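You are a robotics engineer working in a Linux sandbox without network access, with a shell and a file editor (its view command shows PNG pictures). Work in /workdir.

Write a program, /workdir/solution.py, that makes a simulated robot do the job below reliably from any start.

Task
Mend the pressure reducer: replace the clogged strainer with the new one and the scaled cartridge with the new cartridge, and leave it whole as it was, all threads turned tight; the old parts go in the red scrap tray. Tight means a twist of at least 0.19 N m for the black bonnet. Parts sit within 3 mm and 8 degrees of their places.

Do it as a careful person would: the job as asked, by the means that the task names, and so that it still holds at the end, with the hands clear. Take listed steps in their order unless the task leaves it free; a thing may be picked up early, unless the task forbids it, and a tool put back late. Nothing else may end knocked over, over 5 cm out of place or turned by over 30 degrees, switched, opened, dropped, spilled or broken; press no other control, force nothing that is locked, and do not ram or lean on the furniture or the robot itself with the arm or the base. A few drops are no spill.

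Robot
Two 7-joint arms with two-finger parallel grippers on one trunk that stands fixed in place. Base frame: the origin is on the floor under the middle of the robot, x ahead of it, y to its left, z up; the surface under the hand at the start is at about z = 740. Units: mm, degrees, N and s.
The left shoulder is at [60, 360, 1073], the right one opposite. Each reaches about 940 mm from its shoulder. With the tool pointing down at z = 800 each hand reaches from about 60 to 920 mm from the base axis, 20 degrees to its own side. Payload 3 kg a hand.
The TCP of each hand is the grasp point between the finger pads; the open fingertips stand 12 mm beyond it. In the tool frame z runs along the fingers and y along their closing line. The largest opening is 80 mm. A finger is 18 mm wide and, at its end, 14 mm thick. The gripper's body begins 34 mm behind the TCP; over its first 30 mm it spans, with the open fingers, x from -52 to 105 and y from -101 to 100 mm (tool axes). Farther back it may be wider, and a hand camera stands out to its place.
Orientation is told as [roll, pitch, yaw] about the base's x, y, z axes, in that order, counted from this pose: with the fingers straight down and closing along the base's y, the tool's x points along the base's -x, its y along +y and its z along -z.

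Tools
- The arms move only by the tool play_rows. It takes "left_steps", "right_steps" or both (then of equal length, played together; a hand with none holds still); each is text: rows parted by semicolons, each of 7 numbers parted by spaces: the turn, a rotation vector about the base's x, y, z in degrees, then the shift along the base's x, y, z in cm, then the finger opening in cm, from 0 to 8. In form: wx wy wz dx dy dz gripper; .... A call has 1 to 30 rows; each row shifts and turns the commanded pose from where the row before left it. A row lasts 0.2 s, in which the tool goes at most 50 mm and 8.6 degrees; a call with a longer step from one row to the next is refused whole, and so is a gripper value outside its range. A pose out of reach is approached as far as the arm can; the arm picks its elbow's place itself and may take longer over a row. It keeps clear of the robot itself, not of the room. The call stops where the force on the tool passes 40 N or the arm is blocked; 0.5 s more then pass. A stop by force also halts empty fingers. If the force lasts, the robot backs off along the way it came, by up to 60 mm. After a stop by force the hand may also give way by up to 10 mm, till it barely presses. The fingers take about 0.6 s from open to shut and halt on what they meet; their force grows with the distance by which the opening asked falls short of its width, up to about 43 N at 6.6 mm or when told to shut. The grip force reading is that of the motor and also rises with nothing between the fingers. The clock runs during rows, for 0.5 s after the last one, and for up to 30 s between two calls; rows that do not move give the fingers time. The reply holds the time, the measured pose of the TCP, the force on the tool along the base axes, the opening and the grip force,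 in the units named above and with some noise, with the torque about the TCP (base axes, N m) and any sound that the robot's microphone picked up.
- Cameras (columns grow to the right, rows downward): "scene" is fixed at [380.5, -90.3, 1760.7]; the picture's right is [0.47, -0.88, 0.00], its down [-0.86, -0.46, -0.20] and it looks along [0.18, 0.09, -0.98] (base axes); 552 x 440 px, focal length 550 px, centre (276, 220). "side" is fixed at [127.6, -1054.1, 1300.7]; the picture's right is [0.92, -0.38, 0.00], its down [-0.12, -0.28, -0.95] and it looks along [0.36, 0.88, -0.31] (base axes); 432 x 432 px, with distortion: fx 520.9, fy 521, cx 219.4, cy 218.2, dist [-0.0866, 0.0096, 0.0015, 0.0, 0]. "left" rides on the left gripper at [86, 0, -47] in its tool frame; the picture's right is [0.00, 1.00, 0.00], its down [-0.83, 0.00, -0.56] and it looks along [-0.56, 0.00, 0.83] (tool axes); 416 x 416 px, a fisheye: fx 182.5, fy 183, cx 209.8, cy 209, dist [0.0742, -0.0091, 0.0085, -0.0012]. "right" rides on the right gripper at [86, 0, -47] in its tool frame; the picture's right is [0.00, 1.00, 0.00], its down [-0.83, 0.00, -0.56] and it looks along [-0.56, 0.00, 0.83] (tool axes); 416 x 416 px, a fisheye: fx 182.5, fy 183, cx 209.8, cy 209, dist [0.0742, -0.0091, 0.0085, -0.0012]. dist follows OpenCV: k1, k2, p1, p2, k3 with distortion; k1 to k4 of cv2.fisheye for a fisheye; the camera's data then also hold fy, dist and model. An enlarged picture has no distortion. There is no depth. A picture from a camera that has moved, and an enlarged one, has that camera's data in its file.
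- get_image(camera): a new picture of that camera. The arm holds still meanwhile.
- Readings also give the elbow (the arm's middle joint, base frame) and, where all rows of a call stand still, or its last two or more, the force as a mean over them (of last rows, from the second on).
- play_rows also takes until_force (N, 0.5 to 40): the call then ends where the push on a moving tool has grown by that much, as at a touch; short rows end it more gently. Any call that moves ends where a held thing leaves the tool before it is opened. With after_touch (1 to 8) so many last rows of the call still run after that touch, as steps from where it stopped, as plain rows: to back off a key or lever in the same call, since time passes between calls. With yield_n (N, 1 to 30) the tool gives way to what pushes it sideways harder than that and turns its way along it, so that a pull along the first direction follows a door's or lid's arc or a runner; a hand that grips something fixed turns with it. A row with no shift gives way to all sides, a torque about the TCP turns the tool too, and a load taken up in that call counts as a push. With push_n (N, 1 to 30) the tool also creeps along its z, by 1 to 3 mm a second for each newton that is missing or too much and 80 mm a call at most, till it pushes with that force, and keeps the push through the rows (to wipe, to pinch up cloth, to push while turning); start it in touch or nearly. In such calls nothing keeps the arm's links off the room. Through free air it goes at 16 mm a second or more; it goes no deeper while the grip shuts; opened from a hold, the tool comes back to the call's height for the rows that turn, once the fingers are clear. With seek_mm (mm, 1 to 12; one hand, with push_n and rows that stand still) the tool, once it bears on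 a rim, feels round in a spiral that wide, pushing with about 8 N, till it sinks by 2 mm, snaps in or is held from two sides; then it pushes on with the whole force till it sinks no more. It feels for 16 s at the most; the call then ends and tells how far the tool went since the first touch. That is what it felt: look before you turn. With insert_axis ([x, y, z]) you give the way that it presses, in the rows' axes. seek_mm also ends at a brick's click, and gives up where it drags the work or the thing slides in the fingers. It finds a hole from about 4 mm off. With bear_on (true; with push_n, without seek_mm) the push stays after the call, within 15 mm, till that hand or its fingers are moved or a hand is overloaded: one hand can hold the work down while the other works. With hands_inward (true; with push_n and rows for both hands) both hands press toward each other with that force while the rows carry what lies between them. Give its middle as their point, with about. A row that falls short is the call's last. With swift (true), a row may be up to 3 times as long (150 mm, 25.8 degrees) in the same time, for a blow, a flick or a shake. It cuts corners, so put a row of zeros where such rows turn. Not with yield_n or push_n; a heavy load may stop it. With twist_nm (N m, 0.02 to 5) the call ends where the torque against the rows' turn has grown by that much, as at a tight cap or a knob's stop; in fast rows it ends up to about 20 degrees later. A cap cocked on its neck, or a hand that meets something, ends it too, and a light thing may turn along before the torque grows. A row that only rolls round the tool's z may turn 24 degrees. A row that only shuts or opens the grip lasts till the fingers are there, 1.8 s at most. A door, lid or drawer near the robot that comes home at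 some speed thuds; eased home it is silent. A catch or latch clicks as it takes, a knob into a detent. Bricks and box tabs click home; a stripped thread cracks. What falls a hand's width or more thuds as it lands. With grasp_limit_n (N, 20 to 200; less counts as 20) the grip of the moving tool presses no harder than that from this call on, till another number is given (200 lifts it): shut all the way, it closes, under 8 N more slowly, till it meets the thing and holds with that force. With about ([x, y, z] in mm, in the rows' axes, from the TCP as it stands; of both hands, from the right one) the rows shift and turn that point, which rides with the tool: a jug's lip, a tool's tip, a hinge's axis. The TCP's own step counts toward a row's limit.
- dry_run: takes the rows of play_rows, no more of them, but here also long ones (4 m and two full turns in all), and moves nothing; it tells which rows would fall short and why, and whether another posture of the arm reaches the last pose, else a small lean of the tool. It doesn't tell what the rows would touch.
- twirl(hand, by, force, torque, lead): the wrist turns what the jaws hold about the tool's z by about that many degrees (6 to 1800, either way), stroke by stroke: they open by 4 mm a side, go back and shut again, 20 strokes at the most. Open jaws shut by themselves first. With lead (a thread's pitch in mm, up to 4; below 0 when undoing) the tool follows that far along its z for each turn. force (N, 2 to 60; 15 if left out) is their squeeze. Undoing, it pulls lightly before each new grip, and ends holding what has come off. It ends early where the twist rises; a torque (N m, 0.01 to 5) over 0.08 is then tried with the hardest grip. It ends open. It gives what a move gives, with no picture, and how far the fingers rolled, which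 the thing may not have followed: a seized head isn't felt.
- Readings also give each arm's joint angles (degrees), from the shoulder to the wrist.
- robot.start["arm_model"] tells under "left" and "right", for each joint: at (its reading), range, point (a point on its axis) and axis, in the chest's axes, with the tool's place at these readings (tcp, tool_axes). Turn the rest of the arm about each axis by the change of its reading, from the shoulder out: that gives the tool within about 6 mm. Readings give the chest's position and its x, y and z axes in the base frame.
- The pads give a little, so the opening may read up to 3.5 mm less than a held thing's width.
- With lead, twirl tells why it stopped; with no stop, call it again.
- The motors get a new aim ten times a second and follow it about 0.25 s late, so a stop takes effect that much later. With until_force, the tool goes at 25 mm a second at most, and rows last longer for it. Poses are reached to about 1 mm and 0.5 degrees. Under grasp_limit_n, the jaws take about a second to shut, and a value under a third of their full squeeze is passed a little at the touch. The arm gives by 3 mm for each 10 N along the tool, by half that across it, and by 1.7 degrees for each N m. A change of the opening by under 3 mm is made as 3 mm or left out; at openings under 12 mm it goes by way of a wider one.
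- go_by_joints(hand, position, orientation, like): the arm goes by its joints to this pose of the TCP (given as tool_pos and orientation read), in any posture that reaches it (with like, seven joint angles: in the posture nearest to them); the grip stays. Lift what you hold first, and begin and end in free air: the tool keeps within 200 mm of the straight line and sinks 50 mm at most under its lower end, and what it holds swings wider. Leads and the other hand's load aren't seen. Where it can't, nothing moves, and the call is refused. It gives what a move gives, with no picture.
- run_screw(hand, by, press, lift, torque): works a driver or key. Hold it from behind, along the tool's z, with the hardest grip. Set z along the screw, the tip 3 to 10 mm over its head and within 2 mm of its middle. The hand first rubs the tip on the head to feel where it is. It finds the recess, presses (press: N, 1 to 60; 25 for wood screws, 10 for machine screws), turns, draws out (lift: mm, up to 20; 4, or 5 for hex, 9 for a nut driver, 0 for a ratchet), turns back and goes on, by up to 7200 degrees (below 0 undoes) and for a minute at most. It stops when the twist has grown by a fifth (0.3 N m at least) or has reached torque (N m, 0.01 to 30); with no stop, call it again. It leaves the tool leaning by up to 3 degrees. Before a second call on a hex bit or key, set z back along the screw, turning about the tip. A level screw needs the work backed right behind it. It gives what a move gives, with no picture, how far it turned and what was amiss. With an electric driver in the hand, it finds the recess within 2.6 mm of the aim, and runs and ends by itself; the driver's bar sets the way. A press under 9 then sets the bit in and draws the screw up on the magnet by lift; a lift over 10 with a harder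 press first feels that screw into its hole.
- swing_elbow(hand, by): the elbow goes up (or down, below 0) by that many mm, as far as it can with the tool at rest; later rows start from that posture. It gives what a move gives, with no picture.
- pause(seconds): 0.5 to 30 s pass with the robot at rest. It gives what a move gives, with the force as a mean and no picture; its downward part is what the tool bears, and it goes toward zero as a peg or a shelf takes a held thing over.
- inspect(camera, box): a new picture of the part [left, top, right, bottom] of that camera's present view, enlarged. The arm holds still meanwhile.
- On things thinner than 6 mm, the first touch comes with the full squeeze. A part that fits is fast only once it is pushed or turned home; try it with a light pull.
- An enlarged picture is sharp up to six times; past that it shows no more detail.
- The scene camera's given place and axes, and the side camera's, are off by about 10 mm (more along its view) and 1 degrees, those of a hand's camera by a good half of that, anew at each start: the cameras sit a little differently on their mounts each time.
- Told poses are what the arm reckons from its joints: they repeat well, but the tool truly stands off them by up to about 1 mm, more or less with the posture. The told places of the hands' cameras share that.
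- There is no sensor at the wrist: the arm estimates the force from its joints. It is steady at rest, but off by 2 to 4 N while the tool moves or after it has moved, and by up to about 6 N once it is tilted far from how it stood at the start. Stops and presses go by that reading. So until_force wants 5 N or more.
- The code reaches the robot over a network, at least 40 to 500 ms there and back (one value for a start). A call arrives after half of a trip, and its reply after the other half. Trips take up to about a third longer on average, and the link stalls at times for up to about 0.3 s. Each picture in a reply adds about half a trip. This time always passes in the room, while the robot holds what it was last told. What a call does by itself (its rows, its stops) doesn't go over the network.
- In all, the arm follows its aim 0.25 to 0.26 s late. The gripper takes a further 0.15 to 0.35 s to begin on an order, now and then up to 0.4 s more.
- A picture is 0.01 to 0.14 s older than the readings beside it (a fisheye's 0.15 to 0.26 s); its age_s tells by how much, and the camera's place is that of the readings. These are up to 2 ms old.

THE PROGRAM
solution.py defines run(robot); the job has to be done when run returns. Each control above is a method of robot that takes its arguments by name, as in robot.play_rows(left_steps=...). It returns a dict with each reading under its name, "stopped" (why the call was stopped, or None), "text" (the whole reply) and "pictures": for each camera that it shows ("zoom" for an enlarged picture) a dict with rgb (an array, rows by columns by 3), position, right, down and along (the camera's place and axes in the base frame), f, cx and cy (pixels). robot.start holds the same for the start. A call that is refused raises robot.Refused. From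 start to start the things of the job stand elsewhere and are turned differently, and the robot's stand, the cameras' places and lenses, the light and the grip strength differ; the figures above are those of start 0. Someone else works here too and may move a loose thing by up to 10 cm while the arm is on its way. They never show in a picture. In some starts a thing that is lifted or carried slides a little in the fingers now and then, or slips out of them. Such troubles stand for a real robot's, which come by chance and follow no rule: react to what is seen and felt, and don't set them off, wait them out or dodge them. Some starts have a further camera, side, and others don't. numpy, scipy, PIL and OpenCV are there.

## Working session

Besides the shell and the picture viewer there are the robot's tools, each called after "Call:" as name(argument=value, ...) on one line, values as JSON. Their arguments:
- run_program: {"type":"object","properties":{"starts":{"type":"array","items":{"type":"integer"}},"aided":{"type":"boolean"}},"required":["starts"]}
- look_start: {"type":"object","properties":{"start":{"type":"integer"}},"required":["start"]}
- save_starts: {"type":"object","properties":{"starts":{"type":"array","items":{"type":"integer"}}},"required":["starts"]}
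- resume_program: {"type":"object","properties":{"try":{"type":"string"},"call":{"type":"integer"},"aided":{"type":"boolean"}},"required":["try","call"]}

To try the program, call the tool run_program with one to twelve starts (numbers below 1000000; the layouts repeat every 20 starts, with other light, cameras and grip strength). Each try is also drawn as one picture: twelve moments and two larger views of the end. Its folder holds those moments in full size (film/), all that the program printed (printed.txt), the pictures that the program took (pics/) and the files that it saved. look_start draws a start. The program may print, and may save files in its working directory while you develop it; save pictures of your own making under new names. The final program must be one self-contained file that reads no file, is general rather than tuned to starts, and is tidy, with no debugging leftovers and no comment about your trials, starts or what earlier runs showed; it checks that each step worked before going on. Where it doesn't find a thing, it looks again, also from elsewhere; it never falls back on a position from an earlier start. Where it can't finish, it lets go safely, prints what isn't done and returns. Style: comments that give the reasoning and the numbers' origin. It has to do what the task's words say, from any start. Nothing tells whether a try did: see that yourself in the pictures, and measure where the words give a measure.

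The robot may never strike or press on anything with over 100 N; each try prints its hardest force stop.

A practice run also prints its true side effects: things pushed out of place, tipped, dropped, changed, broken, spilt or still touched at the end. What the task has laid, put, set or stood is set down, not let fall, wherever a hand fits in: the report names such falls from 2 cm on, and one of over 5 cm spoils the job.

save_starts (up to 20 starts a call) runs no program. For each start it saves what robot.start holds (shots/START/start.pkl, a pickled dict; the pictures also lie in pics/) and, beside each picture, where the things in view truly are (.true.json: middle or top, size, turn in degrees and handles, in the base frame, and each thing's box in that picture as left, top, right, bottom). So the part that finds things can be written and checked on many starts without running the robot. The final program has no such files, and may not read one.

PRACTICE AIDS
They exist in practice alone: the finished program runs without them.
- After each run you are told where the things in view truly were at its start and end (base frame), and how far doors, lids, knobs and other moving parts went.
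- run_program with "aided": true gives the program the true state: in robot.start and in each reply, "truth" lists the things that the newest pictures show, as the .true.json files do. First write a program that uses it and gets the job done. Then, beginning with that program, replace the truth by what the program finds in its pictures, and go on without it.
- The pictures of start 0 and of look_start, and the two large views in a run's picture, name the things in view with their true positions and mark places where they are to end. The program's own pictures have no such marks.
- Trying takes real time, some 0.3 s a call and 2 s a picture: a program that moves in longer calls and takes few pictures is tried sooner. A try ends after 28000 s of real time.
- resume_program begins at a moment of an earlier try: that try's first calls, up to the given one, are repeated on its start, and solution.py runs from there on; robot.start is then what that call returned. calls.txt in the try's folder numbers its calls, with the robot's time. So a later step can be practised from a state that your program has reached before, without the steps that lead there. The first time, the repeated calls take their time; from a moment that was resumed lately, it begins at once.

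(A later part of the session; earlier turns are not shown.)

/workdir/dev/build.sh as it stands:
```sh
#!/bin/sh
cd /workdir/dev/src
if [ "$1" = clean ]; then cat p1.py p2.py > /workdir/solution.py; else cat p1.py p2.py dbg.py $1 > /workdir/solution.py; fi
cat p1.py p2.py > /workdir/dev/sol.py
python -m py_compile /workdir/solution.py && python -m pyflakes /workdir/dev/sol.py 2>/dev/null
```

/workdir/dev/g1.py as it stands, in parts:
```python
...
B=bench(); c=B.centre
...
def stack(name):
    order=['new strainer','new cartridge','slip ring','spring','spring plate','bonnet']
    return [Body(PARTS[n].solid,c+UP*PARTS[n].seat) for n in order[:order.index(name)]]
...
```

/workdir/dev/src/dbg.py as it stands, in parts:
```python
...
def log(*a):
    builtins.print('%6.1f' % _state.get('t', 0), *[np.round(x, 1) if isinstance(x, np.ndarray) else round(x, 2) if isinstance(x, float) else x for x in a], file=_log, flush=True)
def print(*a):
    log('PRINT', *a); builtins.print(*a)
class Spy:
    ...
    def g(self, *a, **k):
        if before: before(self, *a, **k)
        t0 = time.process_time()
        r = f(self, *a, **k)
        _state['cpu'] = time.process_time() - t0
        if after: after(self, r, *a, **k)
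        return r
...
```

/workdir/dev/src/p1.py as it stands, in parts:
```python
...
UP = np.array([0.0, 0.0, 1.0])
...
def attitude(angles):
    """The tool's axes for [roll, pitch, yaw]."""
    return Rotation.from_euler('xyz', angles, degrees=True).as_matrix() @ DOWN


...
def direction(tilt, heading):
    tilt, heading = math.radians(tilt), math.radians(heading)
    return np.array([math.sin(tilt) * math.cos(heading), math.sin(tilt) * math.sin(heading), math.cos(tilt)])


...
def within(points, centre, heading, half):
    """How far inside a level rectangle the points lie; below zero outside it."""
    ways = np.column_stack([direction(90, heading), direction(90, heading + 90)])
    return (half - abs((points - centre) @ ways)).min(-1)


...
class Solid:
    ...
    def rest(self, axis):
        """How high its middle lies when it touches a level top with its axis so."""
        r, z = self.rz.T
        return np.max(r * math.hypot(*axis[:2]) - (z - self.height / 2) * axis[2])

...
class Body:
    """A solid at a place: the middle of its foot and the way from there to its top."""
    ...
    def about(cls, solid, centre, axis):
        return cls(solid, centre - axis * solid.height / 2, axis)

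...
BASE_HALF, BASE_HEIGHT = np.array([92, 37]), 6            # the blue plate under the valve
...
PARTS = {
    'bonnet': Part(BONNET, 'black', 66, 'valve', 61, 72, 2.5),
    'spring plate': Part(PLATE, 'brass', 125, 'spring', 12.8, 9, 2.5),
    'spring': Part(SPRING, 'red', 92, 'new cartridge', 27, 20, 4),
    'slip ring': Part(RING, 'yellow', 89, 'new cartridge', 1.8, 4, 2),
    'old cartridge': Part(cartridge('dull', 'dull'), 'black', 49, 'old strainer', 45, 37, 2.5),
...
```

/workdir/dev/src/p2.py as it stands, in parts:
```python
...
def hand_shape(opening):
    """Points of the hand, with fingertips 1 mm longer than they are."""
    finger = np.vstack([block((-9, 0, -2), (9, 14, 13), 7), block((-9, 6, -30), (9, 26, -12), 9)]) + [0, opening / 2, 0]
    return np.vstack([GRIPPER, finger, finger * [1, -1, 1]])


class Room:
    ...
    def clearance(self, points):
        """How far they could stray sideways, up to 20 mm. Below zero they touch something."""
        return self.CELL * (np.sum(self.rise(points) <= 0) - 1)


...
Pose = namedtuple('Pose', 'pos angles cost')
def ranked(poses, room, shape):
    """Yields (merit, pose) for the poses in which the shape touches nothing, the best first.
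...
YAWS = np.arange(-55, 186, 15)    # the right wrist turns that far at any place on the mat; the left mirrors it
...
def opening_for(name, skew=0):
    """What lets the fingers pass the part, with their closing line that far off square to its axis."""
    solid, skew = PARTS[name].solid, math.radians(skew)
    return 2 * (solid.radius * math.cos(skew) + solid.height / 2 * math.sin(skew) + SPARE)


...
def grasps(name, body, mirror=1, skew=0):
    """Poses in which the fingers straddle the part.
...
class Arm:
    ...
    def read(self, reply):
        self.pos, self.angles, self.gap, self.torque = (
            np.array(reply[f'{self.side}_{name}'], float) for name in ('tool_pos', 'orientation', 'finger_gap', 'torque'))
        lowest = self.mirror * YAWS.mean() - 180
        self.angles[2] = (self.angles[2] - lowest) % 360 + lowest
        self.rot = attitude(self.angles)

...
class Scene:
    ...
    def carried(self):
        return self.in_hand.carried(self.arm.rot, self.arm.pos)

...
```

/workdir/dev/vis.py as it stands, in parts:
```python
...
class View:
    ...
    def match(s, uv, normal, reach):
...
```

```bash
cd /workdir/runs; cat 025_start18/log.txt | cut -c1-220 | tail -40; tail -12 025_start18/calls.txt | cut -c1-260
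```

```text
   4.8     fit #2 bonnet sc 0.0 foot [ 633.1 -374.   792.5] tilt 0.3 shift [  1.4 -21.9 -13.5] err [ 148.4 -388.9  -13.5] 0
   4.8     fit #3 bonnet sc 0.0 foot [ 378.8 -167.6  805.4] tilt 0.0 shift [ 2.8 16.4 -0.6] err [-106.2 -182.6   -0.6] 0
   7.9     fit #5 bonnet sc 0.59 foot [483.   21.6 807.9] tilt 0.8 shift [-0.8 -7.1  1.9] err [-1.8  5.9  1.9] 0
  11.1     fit #6 bonnet sc 0.64 foot [482.9  21.2 806.6] tilt 0.7 shift [-0.1 -0.3 -1.3] err [-2.   5.6  0.6] 0
  13.7     fit #7 bonnet sc 0.57 foot [480.   16.6 807. ] tilt 0.4 shift [-2.9 -3.7 -0. ] err [-4.7  1.3  1. ] 0
  16.6     fit #8 bonnet sc 0.65 foot [485.3  14.1 803.5] tilt 0.2 shift [ 0.2 -1.3 -0.5] err [ 0.4 -1.  -2.5] 0
  19.3     fit #9 bonnet sc 0.65 foot [485.2  15.3 805.9] tilt 0.2 shift [0.1 0.2 0.3] err [ 0.3  0.2 -0.1] 0
  21.3     fit #10 bonnet sc 0.62 foot [485.7  15.2 805.6] tilt 0.3 shift [ 0.4  0.  -0.3] err [ 0.7 -0.1 -0.4] 0
  24.1     fit #11 bonnet sc 0.66 foot [485.7  14.6 805.8] tilt 0.2 shift [ 0.2 -0.2 -0.2] err [ 0.6 -0.4 -0.2] 0
  26.9     fit #12 bonnet sc 0.67 foot [485.5  14.2 806.2] tilt 0.3 shift [ 0.1 -0.2  0.2] err [ 0.5 -0.5  0.2] 0
  29.7     fit #13 bonnet sc 0.63 foot [485.3  14.6 806.1] tilt 0.3 shift [0.1 0.1 0.2] err [ 0.5 -0.3  0.1] 0
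  43.0     fit #15 bonnet sc 0.69 foot [482.   12.8 808.9] tilt 0.3 shift [ 1.8 -3.3  2.9] err [-3.2 -2.3  2.9] 0
  46.0     fit #16 bonnet sc 0.64 foot [481.8  12.8 810.1] tilt 0.4 shift [-0.4  0.1  1.2] err [-3.6 -2.2  4.1] 0
  48.6     fit #17 bonnet sc 0.63 foot [480.9  16.7 809.6] tilt 0.4 shift [-0.2  4.  -0. ] err [-4.4  1.9  3.6] 0
  51.4     fit #18 bonnet sc 0.64 foot [485.5  15.6 805.5] tilt 0.5 shift [ 0.5  0.1 -0. ] err [ 0.2  0.4 -0.5] 0
  54.2     fit #19 bonnet sc 0.68 foot [484.6  15.7 805.3] tilt 0.4 shift [-0.5  0.2 -0.3] err [-0.7  0.6 -0.7] 0
  56.2     fit #20 bonnet sc 0.63 foot [484.1  15.  805. ] tilt 0.4 shift [-0.8 -0.2 -0.3] err [-1.2 -0.2 -1. ] 0
  59.0     fit #21 bonnet sc 0.6 foot [484.9  14.7 805.3] tilt 0.2 shift [ 0.4 -0.4  0. ] err [-0.1 -0.5 -0.7] 0
  61.8     fit #22 bonnet sc 0.59 foot [485.4  14.9 805.7] tilt 0.2 shift [ 0.7 -0.1  0.4] err [ 0.5 -0.2 -0.3] 0
  64.6     fit #23 bonnet sc 0.59 foot [484.9  14.5 805. ] tilt 0.3 shift [ 0.1 -0.3 -0.3] err [ 0.1 -0.2 -1. ] 0
  79.2   find_tray None r [ 571.6   14.4 1039. ] [0.  0.1 0.1] 80.1
  79.2   tray [470.4 188.2 739.3] 12.53 [471.0, 188.0, 744.0] 12.0
  79.2 FIND NEW STRAINER r [ 571.6   14.4 1039. ] [0.  0.1 0.1] 80.1
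  79.2     idn #30 new strainer sc 0.67 foot [ 431.1 -141.7  738.5] tilt 0.4 shift [ 2.  -0.8 -0.8] err [ 0.1  0.2 -1. ] 0
  79.2   confirm r [ 571.6   14.4 1039. ] [0.  0.1 0.1] 80.1
  90.7     idn #31 new strainer sc 0.69 foot [ 430.5 -141.8  738.7] tilt 0.2 shift [-0.6 -0.   0.2] err [-0.5  0.2 -0.8] 0
  90.7   found True cpu 8.05
  90.7 FIND NEW CARTRIDGE r [ 431.3 -141.7  866.3] [0.  0.1 0.1] 80.1
  90.7     idn #33 new cartridge sc 0.2 foot [499.5  34.9 751.4] tilt 68.5 hd -133 shift [-4.4 -0.  -6.6] err [ 89.7 -46.1  -6.8] 0
  90.7     idn #34 new cartridge sc 0.73 foot [390.7  61.2 739. ] tilt 0.2 shift [ 1.5  2.2 -0.3] err [-0.4  0.1 -0.5] 0
  90.7   confirm r [ 431.3 -141.7  866.3] [0.  0.1 0.1] 80.1
 104.3     idn #35 new cartridge sc 0.72 foot [391.6  60.5 738.6] tilt 0.3 shift [ 1.  -0.8 -0.4] err [ 0.6 -0.6 -0.9] 0
 104.3   found True cpu 9.46
 104.3   feel_bench None r [390.1  61.5 868. ] [-0.1  0.  -0.1] 80.1
 104.3     chose [645.1 -49.  761.3] [0 0 0] cost 2.41 clear 20
 110.1      >> [473.1, 26.0, 912.8] [0.0, 0.0, -0.2] 19.6 [-3.6, 0.6, 0.2] ['stopped in row 5 (right hand): the force on the tool passed its limit at 40 N (the readings are from after the']
 110.1 PRINT Stopped: stopped in row 5 (right hand): the force on the tool passed its limit at 40 N (the readings are from after the stop). Not done: take off the bonnet, take off the spring plate, take off the spring, t
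 112.4 END bonnet [485.0, 15.0, 857.0] 0
 112.4 END new strainer [431.0, -142.0, 759.0] 0
 112.4 END new cartridge [391.0, 61.0, 769.0] 0
61 90.7 s play_rows
62 90.8 s inspect
63 94.4 s get_image
64 97.3 s inspect
65 99.6 s inspect
66 102.0 s dry_run
67 104.3 s play_rows
68 104.4 s inspect
69 106.9 s dry_run
70 108.6 s play_rows
71 110.1 s play_rows
72 112.4 s play_rows
```

View /workdir/runs/025_start18/film.png

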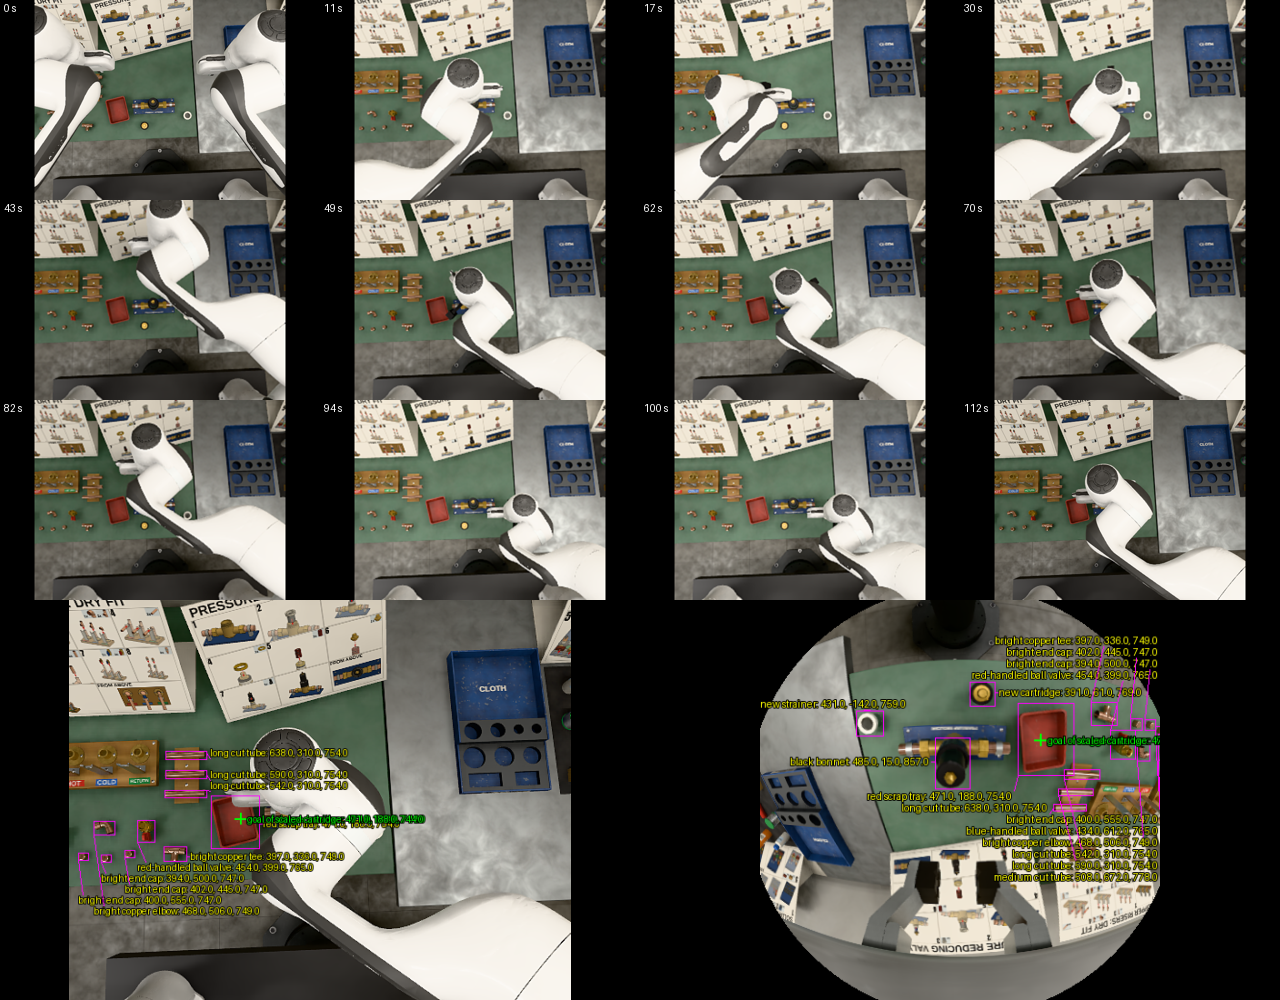

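```bash
cd /workdir/runs; cat 025_start9/log.txt | cut -c1-200 | tail -32; echo; grep -n "" 025_start6/log.txt | cut -c1-200 | sed -n '/PICK NEW STRAINER/,$p' | head -120
```

```text
 130.9   unscrew bonnet r [485.   65.4 879.2] [-0.1 -0.1  5.2] 35.6
 130.9     fit #36 bonnet sc 0.62 foot [484.8  65.4 806.2] tilt 0.3 shift [-0.   0.5 -0.1] err [-0.3  0.6  0.2] 0
 194.7   park bonnet r [484.7  65.3 896.9] [  0.   0. 185.] 35.3
 194.7     chose [580.5 -14.6 813.3] [  0.   0. 125.] cost 2.45 clear 20
 194.7   spot [ 96. -80.   0.] [  0.   0. 125.] cpu 0.32
 203.7      >> [581.1, -14.7, 887.4] [0.1, -0.2, 125.0] 0.0 [-0.2, -0.7, 1.9] ['stopped in row 7 (right hand): the held thing left the tool; the commanded pose is now the measured one']
 203.7 PRINT Trouble: stopped in row 7 (right hand): the held thing left the tool
 203.7 RECOVER BONNET r [581.1 -14.7 887.4] [  0.1  -0.2 125. ] 0.0
 209.0 FIND BONNET r [580.5 -14.7 917.3] [  0.1  -0.2 125. ] 19.9
 209.0     idn #38 bonnet sc 0.19 foot [581.6 -28.6 857. ] tilt 107.1 hd 113 shift [-18.5  31.4 -23.4] err [ 18.4 -51.7  80.1] 97
 209.0     idn #39 bonnet sc 0.07 foot [474.3  41.3 836.3] tilt 64.8 hd 110 shift [-26.2  19.5  -3.2] err [-85.7  16.6  96.1] 97
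 209.0     idn #40 bonnet sc 0.02 foot [479.6 188.4 785.4] tilt 106.2 hd 111 shift [-18.6  25.   -6. ] err [-82.1 166.1   9.2] 97
 223.5     idn #42 bonnet sc 0.14 foot [506.4  55.5 818.2] tilt 10.1 shift [ 18.2 -17.8   7.1] err [-41.3 -20.7 106.4] 97
 230.8     idn #44 bonnet sc 0.15 foot [552.   79.6 826.1] tilt 51.2 hd -172 shift [28.1  8.8 -3.3] err [-31.4   5.9  96. ] 97
 230.8     idn #45 bonnet sc 0.56 foot [549.5  17.3 767.6] tilt 97.4 hd 96 shift [ 15.8 -29.5 -30.3] err [ 0.3 -0.4 -1. ] 97
 230.8   confirm r [ 570.    65.5 1040.3] [ 0.2  0.1 -0.1] 19.9
 240.7     idn #46 bonnet sc 0.41 foot [549.4  17.4 769.2] tilt 97.4 hd 96 shift [-0.2  0.1  1.7] err [ 0.1 -0.3  0.7] 97
 246.2     idn #47 bonnet sc 0.57 foot [549.6  17.4 767.3] tilt 97.6 hd 96 shift [-0.2  0.1 -0.4] err [ 0.1 -0.4 -1.4] 97
 246.2   found True cpu 25.5
 246.2   recheck spring plate r [507.   34.2 918.2] [ -0.3 -30.   41.7] 19.9
 246.2   confirm r [507.   34.2 918.2] [ -0.3 -30.   41.7] 19.9
 252.1     idn #48 spring plate sc 0.64 foot [484.2  65.4 865.6] tilt 0.5 shift [-0.4  0.4  0.3] err [-0.9  0.5  0.6] 0
 252.1 PICK BONNET r [484.2  65.1 976.6] [0.  0.2 0.1] 19.9
 252.1 PRINT Stopped: there is no room for the hand at the bonnet. Not done: take off the bonnet, take off the spring plate, take off the spring, take off the slip ring, scrap the old cartridge, scrap
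 257.4 END bonnet [544.0, 68.0, 762.0] 97
 257.4 END spring [485.0, 65.0, 852.0] 0
 257.4 END spring plate [485.0, 65.0, 876.0] 0
 257.4 END slip ring [485.0, 65.0, 833.0] 0
 257.4 END old cartridge [485.0, 65.0, 818.0] 0
 257.4 END old strainer [485.0, 65.0, 803.0] 0
 257.4 END new strainer [578.0, 160.0, 757.0] 80
 257.4 END new cartridge [369.0, -102.0, 769.0] 0

119: 376.9 PICK NEW STRAINER r [557.1 188.3 833.9] [  0.    0.  -40.3] 50.0
120: 376.9     chose [458.  -43.5 784.6] [  0   0 -40] cost 0.46 clear 20
121: 383.4     fit #72 new strainer sc 0.72 foot [458.3 -43.8 740.6] tilt 0.3 shift [ 0.4 -0.4 -0. ] err [1.3 0.2 1.1] 0
122: 389.7   fit new strainer r [458.5 -44.  784.2] [  0.    0.  -39.8] 36.9
123: 389.7     chose [586.   14.5 828.7] [  0.   0. -40.] cost 0.4 clear 20
124: 395.1     fit #73 valve sc 0.51 foot [585.7  14.7 762.8] tilt 0.3 shift [ 0.1 -0.  -0.3]
125: 395.1   lower new strainer r [585.8  14.4 869.5] [  0.    0.  -39.8] 36.9
126: 395.1     fit #74 new strainer sc 0.62 foot [585.6  14.9 825.8] tilt 0.2 shift [ 0.1  0.3 -0.1] err [ 0.7 -0.1  0.3] 0
127: 402.9     fit #75 new strainer sc 0.63 foot [586.8  14.4 784.6] tilt 0.1 shift [ 0.2 -0.3 -0.1] err [ 1.7 -0.6  1.1] 0
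128: 402.9   short by -0.54
129: 402.9   release new strainer r [586.7  14.2 828.4] [  0.    0.  -39.8] 36.9
130: 406.7     fit #76 new strainer sc 0.73 foot [586.3  14.7 784.8] tilt 0.2 shift [-0.4  0.3  0.3] err [ 1.3 -0.3  1.3] 0
131: 406.7 PICK NEW CARTRIDGE r [586.3  13.7 873.8] [  0.    0.  -39.8] 49.9
132: 406.7     chose [ 647.7 -157.7  797.4] [  0   0 -55] cost 0.88 clear 20
133: 411.1     fit #78 new cartridge sc 0.69 foot [ 647.6 -158.1  740.5] tilt 0.3 shift [-0.  -0.5  0.1] err [ 1.6 -0.3  1. ] 0
134: 417.3   fit new cartridge r [ 648.  -158.3  797.6] [ -0.1   0.1 -54.9] 14.0
135: 417.3     chose [586.   14.6 847.2] [  0.   0. -55.] cost 0.55 clear 20
136: 423.8     fit #79 new strainer sc 0.68 foot [586.4  14.9 784.9] tilt 0.2 shift [0.1 0.2 0.1] err [ 1.4 -0.1  1.4] 0
137: 423.8   lower new cartridge r [586.2  14.4 892.6] [ -0.1   0.1 -54.9] 14.2
138: 423.8     fit #80 new cartridge sc 0.72 foot [585.8  14.7 835.2] tilt 0.3 shift [ 0.1  0.2 -0.3] err [ 0.9 -0.4  0.7] 0
139: 431.9     fit #81 new cartridge sc 0.73 foot [587.   15.2 789.6] tilt 0.5 shift [0.8 0.3 0.1] err [ 1.1 -0.1  0.1] 0
140: 431.9   short by -0.54
141: 431.9   release new cartridge r [586.6  14.4 846.8] [  0.    0.1 -54.9] 14.2
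142: 435.8     fit #82 new cartridge sc 0.74 foot [586.7  14.9 789.4] tilt 0.3 shift [-0.3 -0.4 -0.2] err [ 0.7 -0.2  0.9] 0
143: 435.8 PICK SLIP RING r [586.5  14.1 892.2] [ -0.1   0.1 -54.9] 50.2
144: 435.8     chose [ 489.8 -129.6  755.5] [ 0  0 50] cost 4.11 clear 20
145: 443.4     fit #84 slip ring sc 0.79 foot [ 489.7 -129.7  740.4] tilt 0.1 shift [-0.1 -0.1  0.2] err [0.7 0.3 0.4] 0
146: 449.7   fit slip ring r [ 489.7 -129.6  754.8] [-0.1 -0.1 50.1] 36.2
147: 449.7     chose [585.8  14.8 844.2] [ 0.  0. 50.] cost 0.5 clear 20
148: 457.8      >> [553.5, -33.5, 873.0] [-0.1, -0.1, 50.1] 0.0 [-1.1, 0.5, 1.5] ['heard: thud']
149: 457.8 SLIP! slip ring [553.5, -33.5, 873.0]
150: 457.8 PRINT Trouble: the held thing left the tool
151: 457.8 RECOVER SLIP RING r [553.5 -33.5 873. ] [-0.1 -0.1 50.1] 0.0
152: 463.1 FIND SLIP RING r [554.  -33.6 902.8] [-0.1 -0.1 50.1] 20.0
153: 463.1     idn #86 slip ring sc 0.2 foot [556.8 -21.3 859.3] tilt 1.7 shift [ 3.3 12.4  0.8] err [282.8 -66.2 859.3] 0
154: 463.1     idn #87 slip ring sc 0.19 foot [568.5   0.9 850.4] tilt 78.8 hd 25 shift [-13.7 -12.2  13. ] err [298.1 -42.4 847.1] 0
155: 463.1     idn #88 slip ring sc 0.17 foot [651.6  94.6 759.3] tilt 76.4 hd 178 shift [ 1.9 -8.   0.8] err [373.7  49.8 756.2] 0
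156: 473.6     idn #90 slip ring sc 0.23 foot [547.6 -22.7 873.8] tilt 64.8 hd 17 shift [-2.4 12.  12.9] err [277.1 -66.6 871.5] 0
157: 473.6     idn #91 slip ring sc 0.17 foot [579.7   9.6 834.4] tilt 8.5 shift [-6.  -5.7  0.2] err [305.8 -36.  834.3] 0
158: 473.6     idn #92 slip ring sc 0.0 foot [577.8  66.8 765.7] tilt 80.0 hd 0 shift [0. 0. 0.] err [307.8  21.8 762.4] 0
159: 480.9     idn #94 slip ring sc 0.45 foot [586.4  16.3 822.1] tilt 7.8 shift [  0.2   1.2 -12. ] err [312.  -29.1 822.1] 0
160: 480.9     idn #95 slip ring sc 0.4 foot [684.6 365.9 753.7] tilt 43.8 hd 88 shift [ 2.9 -2.1 -1.4] err [410.7 323.7 752.6] 0
161: 480.9   confirm r [ 671.7   14.8 1040.9] [-0.2  0.2 -0.3] 20.0
162: 486.7     idn #96 slip ring sc 0.48 foot [580.2  15.3 817.3] tilt 4.0 shift [-5.5 -0.7 -4.8] err [306.5 -29.8 817.3] 0
163: 486.7   found True cpu 19.27
164: 486.7 PICK SLIP RING r [586.7  16.4 926.5] [-0.1  0.1  0.2] 20.0
165: 486.7     chose [581.   15.  831.6] [0 0 5] cost 1.19 clear 20
166: 490.7     fit #98 slip ring sc 0.01 foot [585.6  14.8 818.1] tilt 0.1 shift [ 5.1 -0.4  0.8] err [311.6 -30.2 818.1] 0
167: 490.7 PRINT Trouble: it is not where it was
168: 490.7 RECOVER NONE r [580.9  14.8 876.7] [ 0.1 -0.3  5.1] 50.0
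169: 496.4 FIND SLIP RING r [580.8  14.6 906.8] [ 0.1 -0.2  5.1] 70.0
170: 496.4     idn #100 slip ring sc 0.45 foot [571.5  13.9 819.9] tilt 11.2 shift [-8.2 -1.3  2.5] err [298.3 -31.1 819.8] 0
171: 496.4     idn #101 slip ring sc 0.15 foot [574.9  13.5 835.1] tilt 15.0 hd -83 shift [-10.7  -2.3   0.9] err [301.  -32.6 835. ] 0
172: 496.4     idn #102 slip ring sc 0.07 foot [656.7  16.1 751.6] tilt 35.0 hd -47 shift [ 4.5 -4.3 -5.5] err [384.2 -30.6 750.9] 0
173: 496.4     idn #103 slip ring sc 0.07 foot [576.4   3.9 762.8] tilt 47.3 hd 52 shift [ 0.5 -4.5  1.5] err [304.2 -38.7 761.5] 0
174: 496.4   confirm r [580.8  14.6 906.8] [ 0.1 -0.2  5.1] 70.0
175: 506.8     idn #104 slip ring sc 0.45 foot [571.4  14.9 820.7] tilt 11.4 shift [-0.1  1.   0.8] err [298.2 -30.1 820.6] 0
176: 511.2     idn #105 slip ring sc 0.38 foot [571.6   7.6 814.5] tilt 3.6 shift [-0.8 -6.6 -5.4] err [297.5 -37.7 814.4] 0
177: 516.5     idn #106 slip ring sc 0.43 foot [585.3   5.6 822.3] tilt 10.2 shift [12.8 -7.6  2.5] err [311.1 -38.7 822.3] 0
178: 521.6     idn #107 slip ring sc 0.14 foot [585.5  16.4 820. ] tilt 19.9 hd -43 shift [14.2  1.6 -0.1] err [312.5 -29.5 819.7] 0
179: 529.5     idn #109 slip ring sc 0.58 foot [583.   15.  816.2] tilt 2.6 shift [ 2.4 -0.2 -1.1] err [308.8 -30.  816.2] 0
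180: 529.5   confirm r [620.6  15.3 931.4] [ 0.2  0.1 -0.1] 70.0
181: 534.2     idn #110 slip ring sc 0.49 foot [577.7  15.2 819.6] tilt 11.7 shift [-4.4 -0.1  3.3] err [304.5 -30.  819.5] 0
182: 534.2   found True cpu 23.83
183: 534.2 PICK SLIP RING r [582.4  14.2 920.1] [-0.1 -0.1  0. ] 70.0
184: 534.2     chose [579.8  14.6 833.3] [ 0  0 65] cost 2.5 clear 20
185: 539.5     fit #112 slip ring sc 0.08 foot [586.1  15.7 820.9] tilt 0.1 shift [7.6 0.7 1.4] err [312.1 -29.3 820.9] 0
186: 539.5 PRINT Trouble: it is not where it was
187: 539.5 RECOVER NONE r [580.2  14.9 878.1] [-0.3 -0.2 64.9] 50.0
188: 545.3 FIND SLIP RING r [579.8  14.7 908.3] [-0.3 -0.2 64.9] 70.0
189: 545.3     idn #114 slip ring sc 0.45 foot [579.5   2.7 820.6] tilt 10.7 shift [  1.1 -11.5   1. ] err [305.6 -41.5 820.5] 0
190: 545.3     idn #115 slip ring sc 0.21 foot [577.9   6.3 839.1] tilt 16.1 hd 64 shift [-7.3 -7.5  4.9] err [304.4 -37.7 839. ] 0
191: 545.3     idn #116 slip ring sc 0.17 foot [621.4  65.5 758.2] tilt 35.6 hd 9 shift [ 1.9  7.1 -3.9] err [349.7  20.8 757.5] 0
192: 545.3     idn #117 slip ring sc 0.35 foot [627.1 285.8 755. ] tilt 66.3 hd 0 shift [ 1.  15.1 -1.4] err [356.7 240.9 752.6] 0
193: 545.3   confirm r [579.8  14.7 908.3] [-0.3 -0.2 64.9] 70.0
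194: 555.9     idn #118 slip ring sc 0.46 foot [573.   13.7 819. ] tilt 11.4 shift [-5.8 10.2 -1.6] err [299.8 -31.3 818.9] 0
195: 555.9   found True cpu 10.17
196: 555.9 PICK SLIP RING r [580.    3.4 924.7] [ 0.2 -0.1  0. ] 70.0
197: 555.9     chose [576.   13.8 833. ] [ 0 15  5] cost 2.74 clear 20
198: 559.9     fit #120 slip ring sc 0.43 foot [581.   14.7 819.1] tilt 0.3 shift [7.2 1.  0.2] err [307.  -30.3 819.1] 0
199: 566.0   fit slip ring r [582.   15.1 834.8] [ 0.1 15.   5.3] 36.9
200: 566.0     chose [586.7  15.2 845.5] [ 0.  14.7  5. ] cost 0.05 clear 20
201: 568.6     fit #121 new cartridge sc 0.04 foot [589.1  15.2 789.1] tilt 0.0 shift [ 2.4  0.5 -0.3] err [ -0.9  -0.8 -40.4] 0
202: 568.6   lower slip ring r [586.9  15.1 875.2] [ 0.1 15.   5.3] 36.9
203: 568.6     fit #122 slip ring sc 0.26 foot [593.4  15.9 860.4] tilt 1.8 shift [7.6 1.2 0.9] err [319.5 -29.1 860.4] 0
204: 568.6     fit #122 slip ring sc 0.26 foot [593.3  15.9 860.4] tilt 2.0 shift [7.5 1.2 0.9] err [319.4 -29.1 860.4] 0
205: 572.7      >> [588.1, 14.5, 864.6] [-0.1, 14.5, 4.8] 36.9 [-1.1, 0.1, 2.5] ['stopped in row 7 (right hand): the force on the tool changed by as much as was asked; the commanded pose now l']
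206: 572.7     fit #123 slip ring sc 0.26 foot [595.   15.4 850.1] tilt 1.3 shift [7.9 1.4 1.2] err [321.1 -29.6 850.1] 0
207: 572.7     fit #123 slip ring sc 0.26 foot [594.9  15.4 850.2] tilt 1.5 shift [7.8 1.4 1.3] err [321.  -29.6 850.2] 0
208: 572.7   short by 19.08
209: 590.4     fit #124 slip ring sc 0.26 foot [594.6  13.5 850. ] tilt 0.9 shift [8.  1.5 1.4] err [320.6 -31.4 850. ] 0
210: 590.4     fit #124 slip ring sc 0.26 foot [594.6  13.5 850. ] tilt 0.9 shift [8.  1.5 1.4] err [320.6 -31.4 850. ] 0
211: 590.4 PRINT slip ring: it does not go home as it is held
212: 590.4   park slip ring r [587.5  12.6 864.3] [-0.3 14.3  5.7] 36.7
213: 590.4     chose [490.7 -48.8 756.5] [ 0.  14.7  5. ] cost 0.06 clear 12
214: 590.4   spot [-96. -64.   0.] [ 0.  14.7  5. ] cpu 0.28
215: 595.1      >> [489.9, -48.6, 870.0] [0.0, 15.2, 4.3] 36.7 [-1.2, 0.2, 1.3] ['heard: thud']
216: 599.5      >> [490.8, -49.2, 785.1] [-0.1, 14.8, 4.2] 36.7 [-1.8, -0.7, 2.4] ['stopped in row 9 (right hand): the force on the tool changed by as much as was asked; the commanded pose now l']
217: 599.5 PRINT Trouble: the hand met something on the way down
218: 599.5 RECOVER SLIP RING r [490.8 -49.2 785.1] [-0.1 14.8  4.2] 36.7
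219: 603.7   fit slip ring r [490.3 -48.2 814.9] [-0.1 14.9  4.2] 36.7
220: 603.7     chose [586.7  15.2 845.5] [ 0.  14.7  5. ] cost 0.07 clear 20
221: 608.3     fit #125 new cartridge sc 0.0 foot [584.9  13.6 787.6] tilt 0.1 shift [-1.9 -1.2 -1.8] err [ -4.2  -2.4 -42.9] 1
222: 608.3   lower slip ring r [585.5  15.4 875.5] [ 0.2 14.9  5.3] 36.7
223: 608.3     fit #126 slip ring sc 0.26 foot [592.7  16.3 860.4] tilt 2.1 shift [8.4 1.3 0.6] err [318.9 -28.7 860.4] 0
224: 608.3     fit #126 slip ring sc 0.26 foot [592.6  16.3 860.6] tilt 2.3 shift [8.2 1.3 0.8] err [318.8 -28.7 860.6] 0
225: 613.1      >> [588.9, 15.7, 859.3] [0.2, 14.9, 5.3] 36.7 [-1.6, 1.2, 2.1] ['stopped in row 11 (right hand): the force on the tool changed by as much as was asked; the commanded pose now ']
226: 613.1     fit #127 slip ring sc 0.25 foot [595.7  16.4 845. ] tilt 2.2 shift [7.9 1.1 1.4] err [321.8 -28.6 845. ] 0
227: 613.1     fit #127 slip ring sc 0.25 foot [595.5  16.4 845.1] tilt 2.5 shift [7.8 1.1 1.5] err [321.7 -28.6 845.1] 0
228: 613.1   short by 13.84
229: 630.7     fit #128 slip ring sc 0.27 foot [598.1  17.1 845.1] tilt 1.6 shift [7.9 1.3 1.8] err [324.2 -27.9 845.1] 0
230: 630.7     fit #128 slip ring sc 0.26 foot [598.   17.1 845.2] tilt 1.8 shift [7.9 1.3 1.9] err [324.1 -27.9 845.2] 0
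231: 630.7 PRINT slip ring: it does not go home as it is held
232: 630.7   park slip ring r [591.2  16.2 859. ] [ 0.2 14.7  5.6] 36.7
233: 630.7     chose [490.7 -48.8 756.5] [ 0.  14.7  5. ] cost 0.06 clear 12
234: 630.7   spot [-96. -64.   0.] [ 0.  14.7  5. ] cpu 0.3
235: 639.9      >> [491.1, -49.1, 785.1] [0.2, 14.6, 4.0] 36.7 [-1.9, 0.6, 1.9] ['stopped in row 9 (right hand): the force on the tool changed by as much as was asked; the commanded pose now l']
236: 639.9 PRINT Trouble: the hand met something on the way down
237: 639.9 RECOVER SLIP RING r [491.1 -49.1 785.1] [ 0.2 14.6  4. ] 36.7
238: 644.0   fit slip ring r [490.2 -49.9 814.4] [ 0.2 14.7  4. ] 36.7
```

```bash
cd /workdir/runs; for d in 0*_start*; do if [ -f $d/log.txt ]; then python - "$d" <<'E'
import sys,re
d=sys.argv[1]
L=open(d+'/log.txt').read().split('\n')
last=''
out=[]
for i,l in enumerate(L):
    m=re.match(r'\s*([\d.]+)\s+(park|fit|scrap) ([a-z ]+?) [rl] ',l)
    if m: last=m.group(2)+' '+m.group(3)
    if '>>' in l and 'left the tool' in l: out.append((last,l.split('>>')[1][:26]))
end=[l for l in L if 'PRINT Done' in l or 'PRINT Stopped' in l]
if out: print(d,out,end[-1].split('PRINT')[1][:60] if end else None)
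E
fi; done; ls -d 0*_start* | wc -l
```

```text
013_start0 [('', ' 129.3 [610.3 -95.7 884. ]')] None
013_start10 [('', ' 321.8 [593.  -60.5 875.5]')] None
013_start3 [('', ' 190.7 [ 559.7 -144.4  874')] None
013_start4 [('', ' 76.7 [535.   14.7 965.2] ')] None
016_start0 [('', ' [613.0, 0.6, 852.0] [-0.1'), ('', ' [553.4, -9.1, 896.6] [0.0')] None
016_start17 [('', ' [454.4, -82.8, 844.7] [0.')] None
019_start13 [('', ' [614.5, -5.1, 848.9] [-0.'), ('', ' [607.9, -27.6, 894.5] [0.')] None
021_start17 [('', ' [630.2, -35.0, 912.6] [0.')]  Stopped: the bonnet is nowhere to be seen. Not done: fit th
021_start3 [('', ' [535.8, 110.1, 883.5] [-0')]  Stopped: there is no room for the hand at the spring. Not d
023_start13 [('fit spring plate', ' [662.2, -228.7, 901.2] [0')]  Stopped: there is no room for the hand at the spring. Not d
024_start10 [('park new cartridge', ' [632.2, 7.0, 820.2] [0.1,')]  Done.
025_start6 [('park spring', ' [713.9, -129.9, 896.4] [0')]  Stopped: there is no room for the hand at the slip ring. No
025_start9 [('park bonnet', ' [581.1, -14.7, 887.4] [0.')]  Stopped: there is no room for the hand at the bonnet. Not d
86
```

```bash
cd /workdir/dev; cat g1.py; cat ed.py
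```

```text
import sys
from sol import *
import sol
def bench():
    b=Bench.__new__(Bench); b.centre=np.array([535.,-35,740]); b.tray=None
    reach=np.arange(-400,401,4); b.ground=(b.centre+lattice(reach,reach,[0])).reshape(len(reach),len(reach),3)
    b.behind=b.ground[...,0]-900; b.clutter=np.zeros(b.behind.shape,bool); b.pipe_heading=90
    return b
B=bench(); c=B.centre
fixed=[Body(VALVE,c+UP*VALVE_FOOT),Body.about(PIPES,c+UP*PIPES_HEIGHT,direction(90,90))]
def stack(name):
    order=['new strainer','new cartridge','slip ring','spring','spring plate','bonnet']
    return [Body(PARTS[n].solid,c+UP*PARTS[n].seat) for n in order[:order.index(name)]]
def g2(name,body,rolls,skews):
    part=PARTS[name]; heading=math.degrees(math.atan2(body.axis[1],body.axis[0])); poses=[]
    for roll,pitch,yaw,sk in itertools.product(rolls,(0,-15,15,30,45),(heading,heading+180),skews):
        a=np.array([roll,pitch,yaw+sk]); rot=attitude(a)
        for back in (0,3,6):
            poses.append(Pose(body.foot+body.axis*part.waist-rot[:,2]*(PAD+back),a,0))
    return poses
rng=np.random.default_rng(0)
for name,tilt in (('new strainer',80),('new cartridge',77),('spring',80),('spring plate',117),('spring plate',51),('bonnet',90),('new cartridge',122)):
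    S=PARTS[name].solid; base=B.room(fixed+stack(name)); res=[]
    while len(res)<120:
        p=c+[*rng.uniform(-130,130,2),0]; ax=direction(tilt,rng.uniform(0,360))
        body=Body.about(S,p+UP*(S.rest(ax)+0.1),ax)
        if base.clearance(body.skin(31))<0: continue
        room=B.room(fixed+stack(name)+[body]) if 0 else base
        op=opening_for(name)
        ok=lambda poses,op=op: next(ranked(poses,room,hand_shape(op)),None) is not None
        r=[]
        for sk in (0,90,25,65):
            r.append(bool(r and r[-1]) or (opening_for(name,sk)<=80 and ok(grasps(name,body,1,sk),opening_for(name,sk))))
        res.append(r)
    print(name,tilt,np.mean(res,0).round(2))
class F:
    def __init__(s,n): s.n='/workdir/dev/src/'+n; s.p=open(s.n).read()
    def rep(s,a,b):
        assert s.p.count(a)==1,(s.p.count(a),a)
        s.p=s.p.replace(a,b); open(s.n,'w').write(s.p)
    def span(s,a,b,new):
        i=s.p.index(a); j=s.p.index(b,i)
        s.p=s.p[:i]+new+s.p[j:]; open(s.n,'w').write(s.p)
```

```bash
cd /workdir/dev; cp src/p1.py p1_v4.py; cp src/p2.py p2_v4.py; ./build.sh; cat > g2.py <<'E'
import sys,time
exec(open('g1.py').read().split('def g2')[0])
def shoves(name, body, room, whole):
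    shape, opening = hand_shape(0), hand_shape(opening_for(name))
    skin = body.skin(23)
    plans = []
    for heading in range(0, 360, 15):
        way = direction(90, heading)
        for length in range(20, 161, 20):
            moved = body.carried(np.eye(3), length * way)
            if room.clearance(skin + length * way + 7 * UP) < 0: break
            if next(ranked(grasps(name, moved), room, opening), [-9])[0] > 0:
                plans.append((length, way)); break
    for length, way in sorted(plans, key=lambda p: p[0]):
        behind = body.centre + way * (((skin - body.centre) @ way).min() - 20)
        poses = [Pose(behind + UP * up - 10 * attitude([0, pitch, yaw])[:, 2], np.array([0, pitch, yaw]), 0.1 * pitch + up * .3) for yaw in YAWS for pitch in (0, 20, 40) for up in (0, 4)]
        for _, pose in ranked(poses, whole, shape):
            pts = pose.pos + shape @ attitude(pose.angles).T
            if all(room.clearance(pts + way * d) >= 0 for d in range(0, length + 11, 5)):
                return length, way, pose
rng=np.random.default_rng(0)
for name,tilt in (('bonnet',97),('new strainer',80),('new cartridge',77),('spring',90),('spring plate',117),('spring plate',51),('new cartridge',122)):
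    S=PARTS[name].solid; base=B.room(fixed+stack(name)); res=[]; n=0; t0=time.time()
    while len(res)<25 and n<1500:
        p=c+[*rng.uniform(-130,130,2),0]; ax=direction(tilt,rng.uniform(0,360))
        body=Body.about(S,p+UP*(S.rest(ax)+0.1),ax)
        if base.clearance(body.skin(31))<0:
            body=body.carried(np.eye(3),6*UP)
            if base.clearance(body.skin(31))<0 or within(body.centre,c,90,BASE_HALF)<0: continue
        n+=1
        room=base
        ok=lambda sk: opening_for(name,sk)<=80 and next(ranked(grasps(name,body,1,sk),room,hand_shape(opening_for(name,sk))),None) is not None
        if ok(0): continue
        r=[ok(90),ok(25),ok(65),shoves(name,body,room,B.room(fixed+stack(name)+[body])) is not None]
        res.append(r+[any(r[:3]),r[0] or r[3],any(r)])
    print(name,tilt,'no square %.2f'%(len(res)/n),'90,25,65,push,skews,90+push,all',np.mean(res,0).round(2),'%.0fs'%(time.time()-t0),flush=True)
E
export OMP_NUM_THREADS=1 OPENBLAS_NUM_THREADS=1; timeout 560 python g2.py
```

```text
bonnet 97 no square 0.07 90,25,65,push,skews,90+push,all [0. 0. 0. 0. 0. 0. 0.] 24s
new strainer 80 no square 0.08 90,25,65,push,skews,90+push,all [1.   0.8  1.   0.92 1.   1.   1.  ] 31s
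new cartridge 77 no square 0.08 90,25,65,push,skews,90+push,all [1.   0.72 0.   1.   1.   1.   1.  ] 28s
spring 90 no square 0.14 90,25,65,push,skews,90+push,all [1.  0.6 1.  0.  1.  1.  1. ] 35s
spring plate 117 no square 0.18 90,25,65,push,skews,90+push,all [0.72 0.64 0.84 0.   0.88 0.72 0.88] 33s
spring plate 51 no square 0.26 90,25,65,push,skews,90+push,all [0.72 0.56 0.72 0.68 0.84 0.8  0.84] 31s
new cartridge 122 no square 0.08 90,25,65,push,skews,90+push,all [1.   0.68 0.   0.   1.   1.   1.  ] 31s
```

```bash
cd /workdir/dev; python - <<'E'
s=open('g2.py').read()
s=s.replace("if next(ranked(grasps(name, moved), room, opening), [-9])[0] > 0:","if any(room.clearance(g.pos + opening @ attitude(g.angles).T) >= 8 for g in grasps(name, moved) if g.angles[0] == 0 and g.angles[1] in (0, 30)):")
open('g2.py','w').write(s)
E
export OMP_NUM_THREADS=1 OPENBLAS_NUM_THREADS=1; timeout 560 python g2.py
```

```text
bonnet 97 no square 0.07 90,25,65,push,skews,90+push,all [0.   0.   0.   0.88 0.   0.88 0.88] 9s
new strainer 80 no square 0.08 90,25,65,push,skews,90+push,all [1.  0.8 1.  1.  1.  1.  1. ] 9s
new cartridge 77 no square 0.08 90,25,65,push,skews,90+push,all [1.   0.72 0.   1.   1.   1.   1.  ] 9s
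spring 90 no square 0.14 90,25,65,push,skews,90+push,all [1.  0.6 1.  1.  1.  1.  1. ] 9s
spring plate 117 no square 0.18 90,25,65,push,skews,90+push,all [0.72 0.64 0.84 0.8  0.88 0.84 0.88] 11s
spring plate 51 no square 0.26 90,25,65,push,skews,90+push,all [0.72 0.56 0.72 0.68 0.84 0.8  0.84] 10s
new cartridge 122 no square 0.08 90,25,65,push,skews,90+push,all [1.   0.68 0.   1.   1.   1.   1.  ] 9s
```

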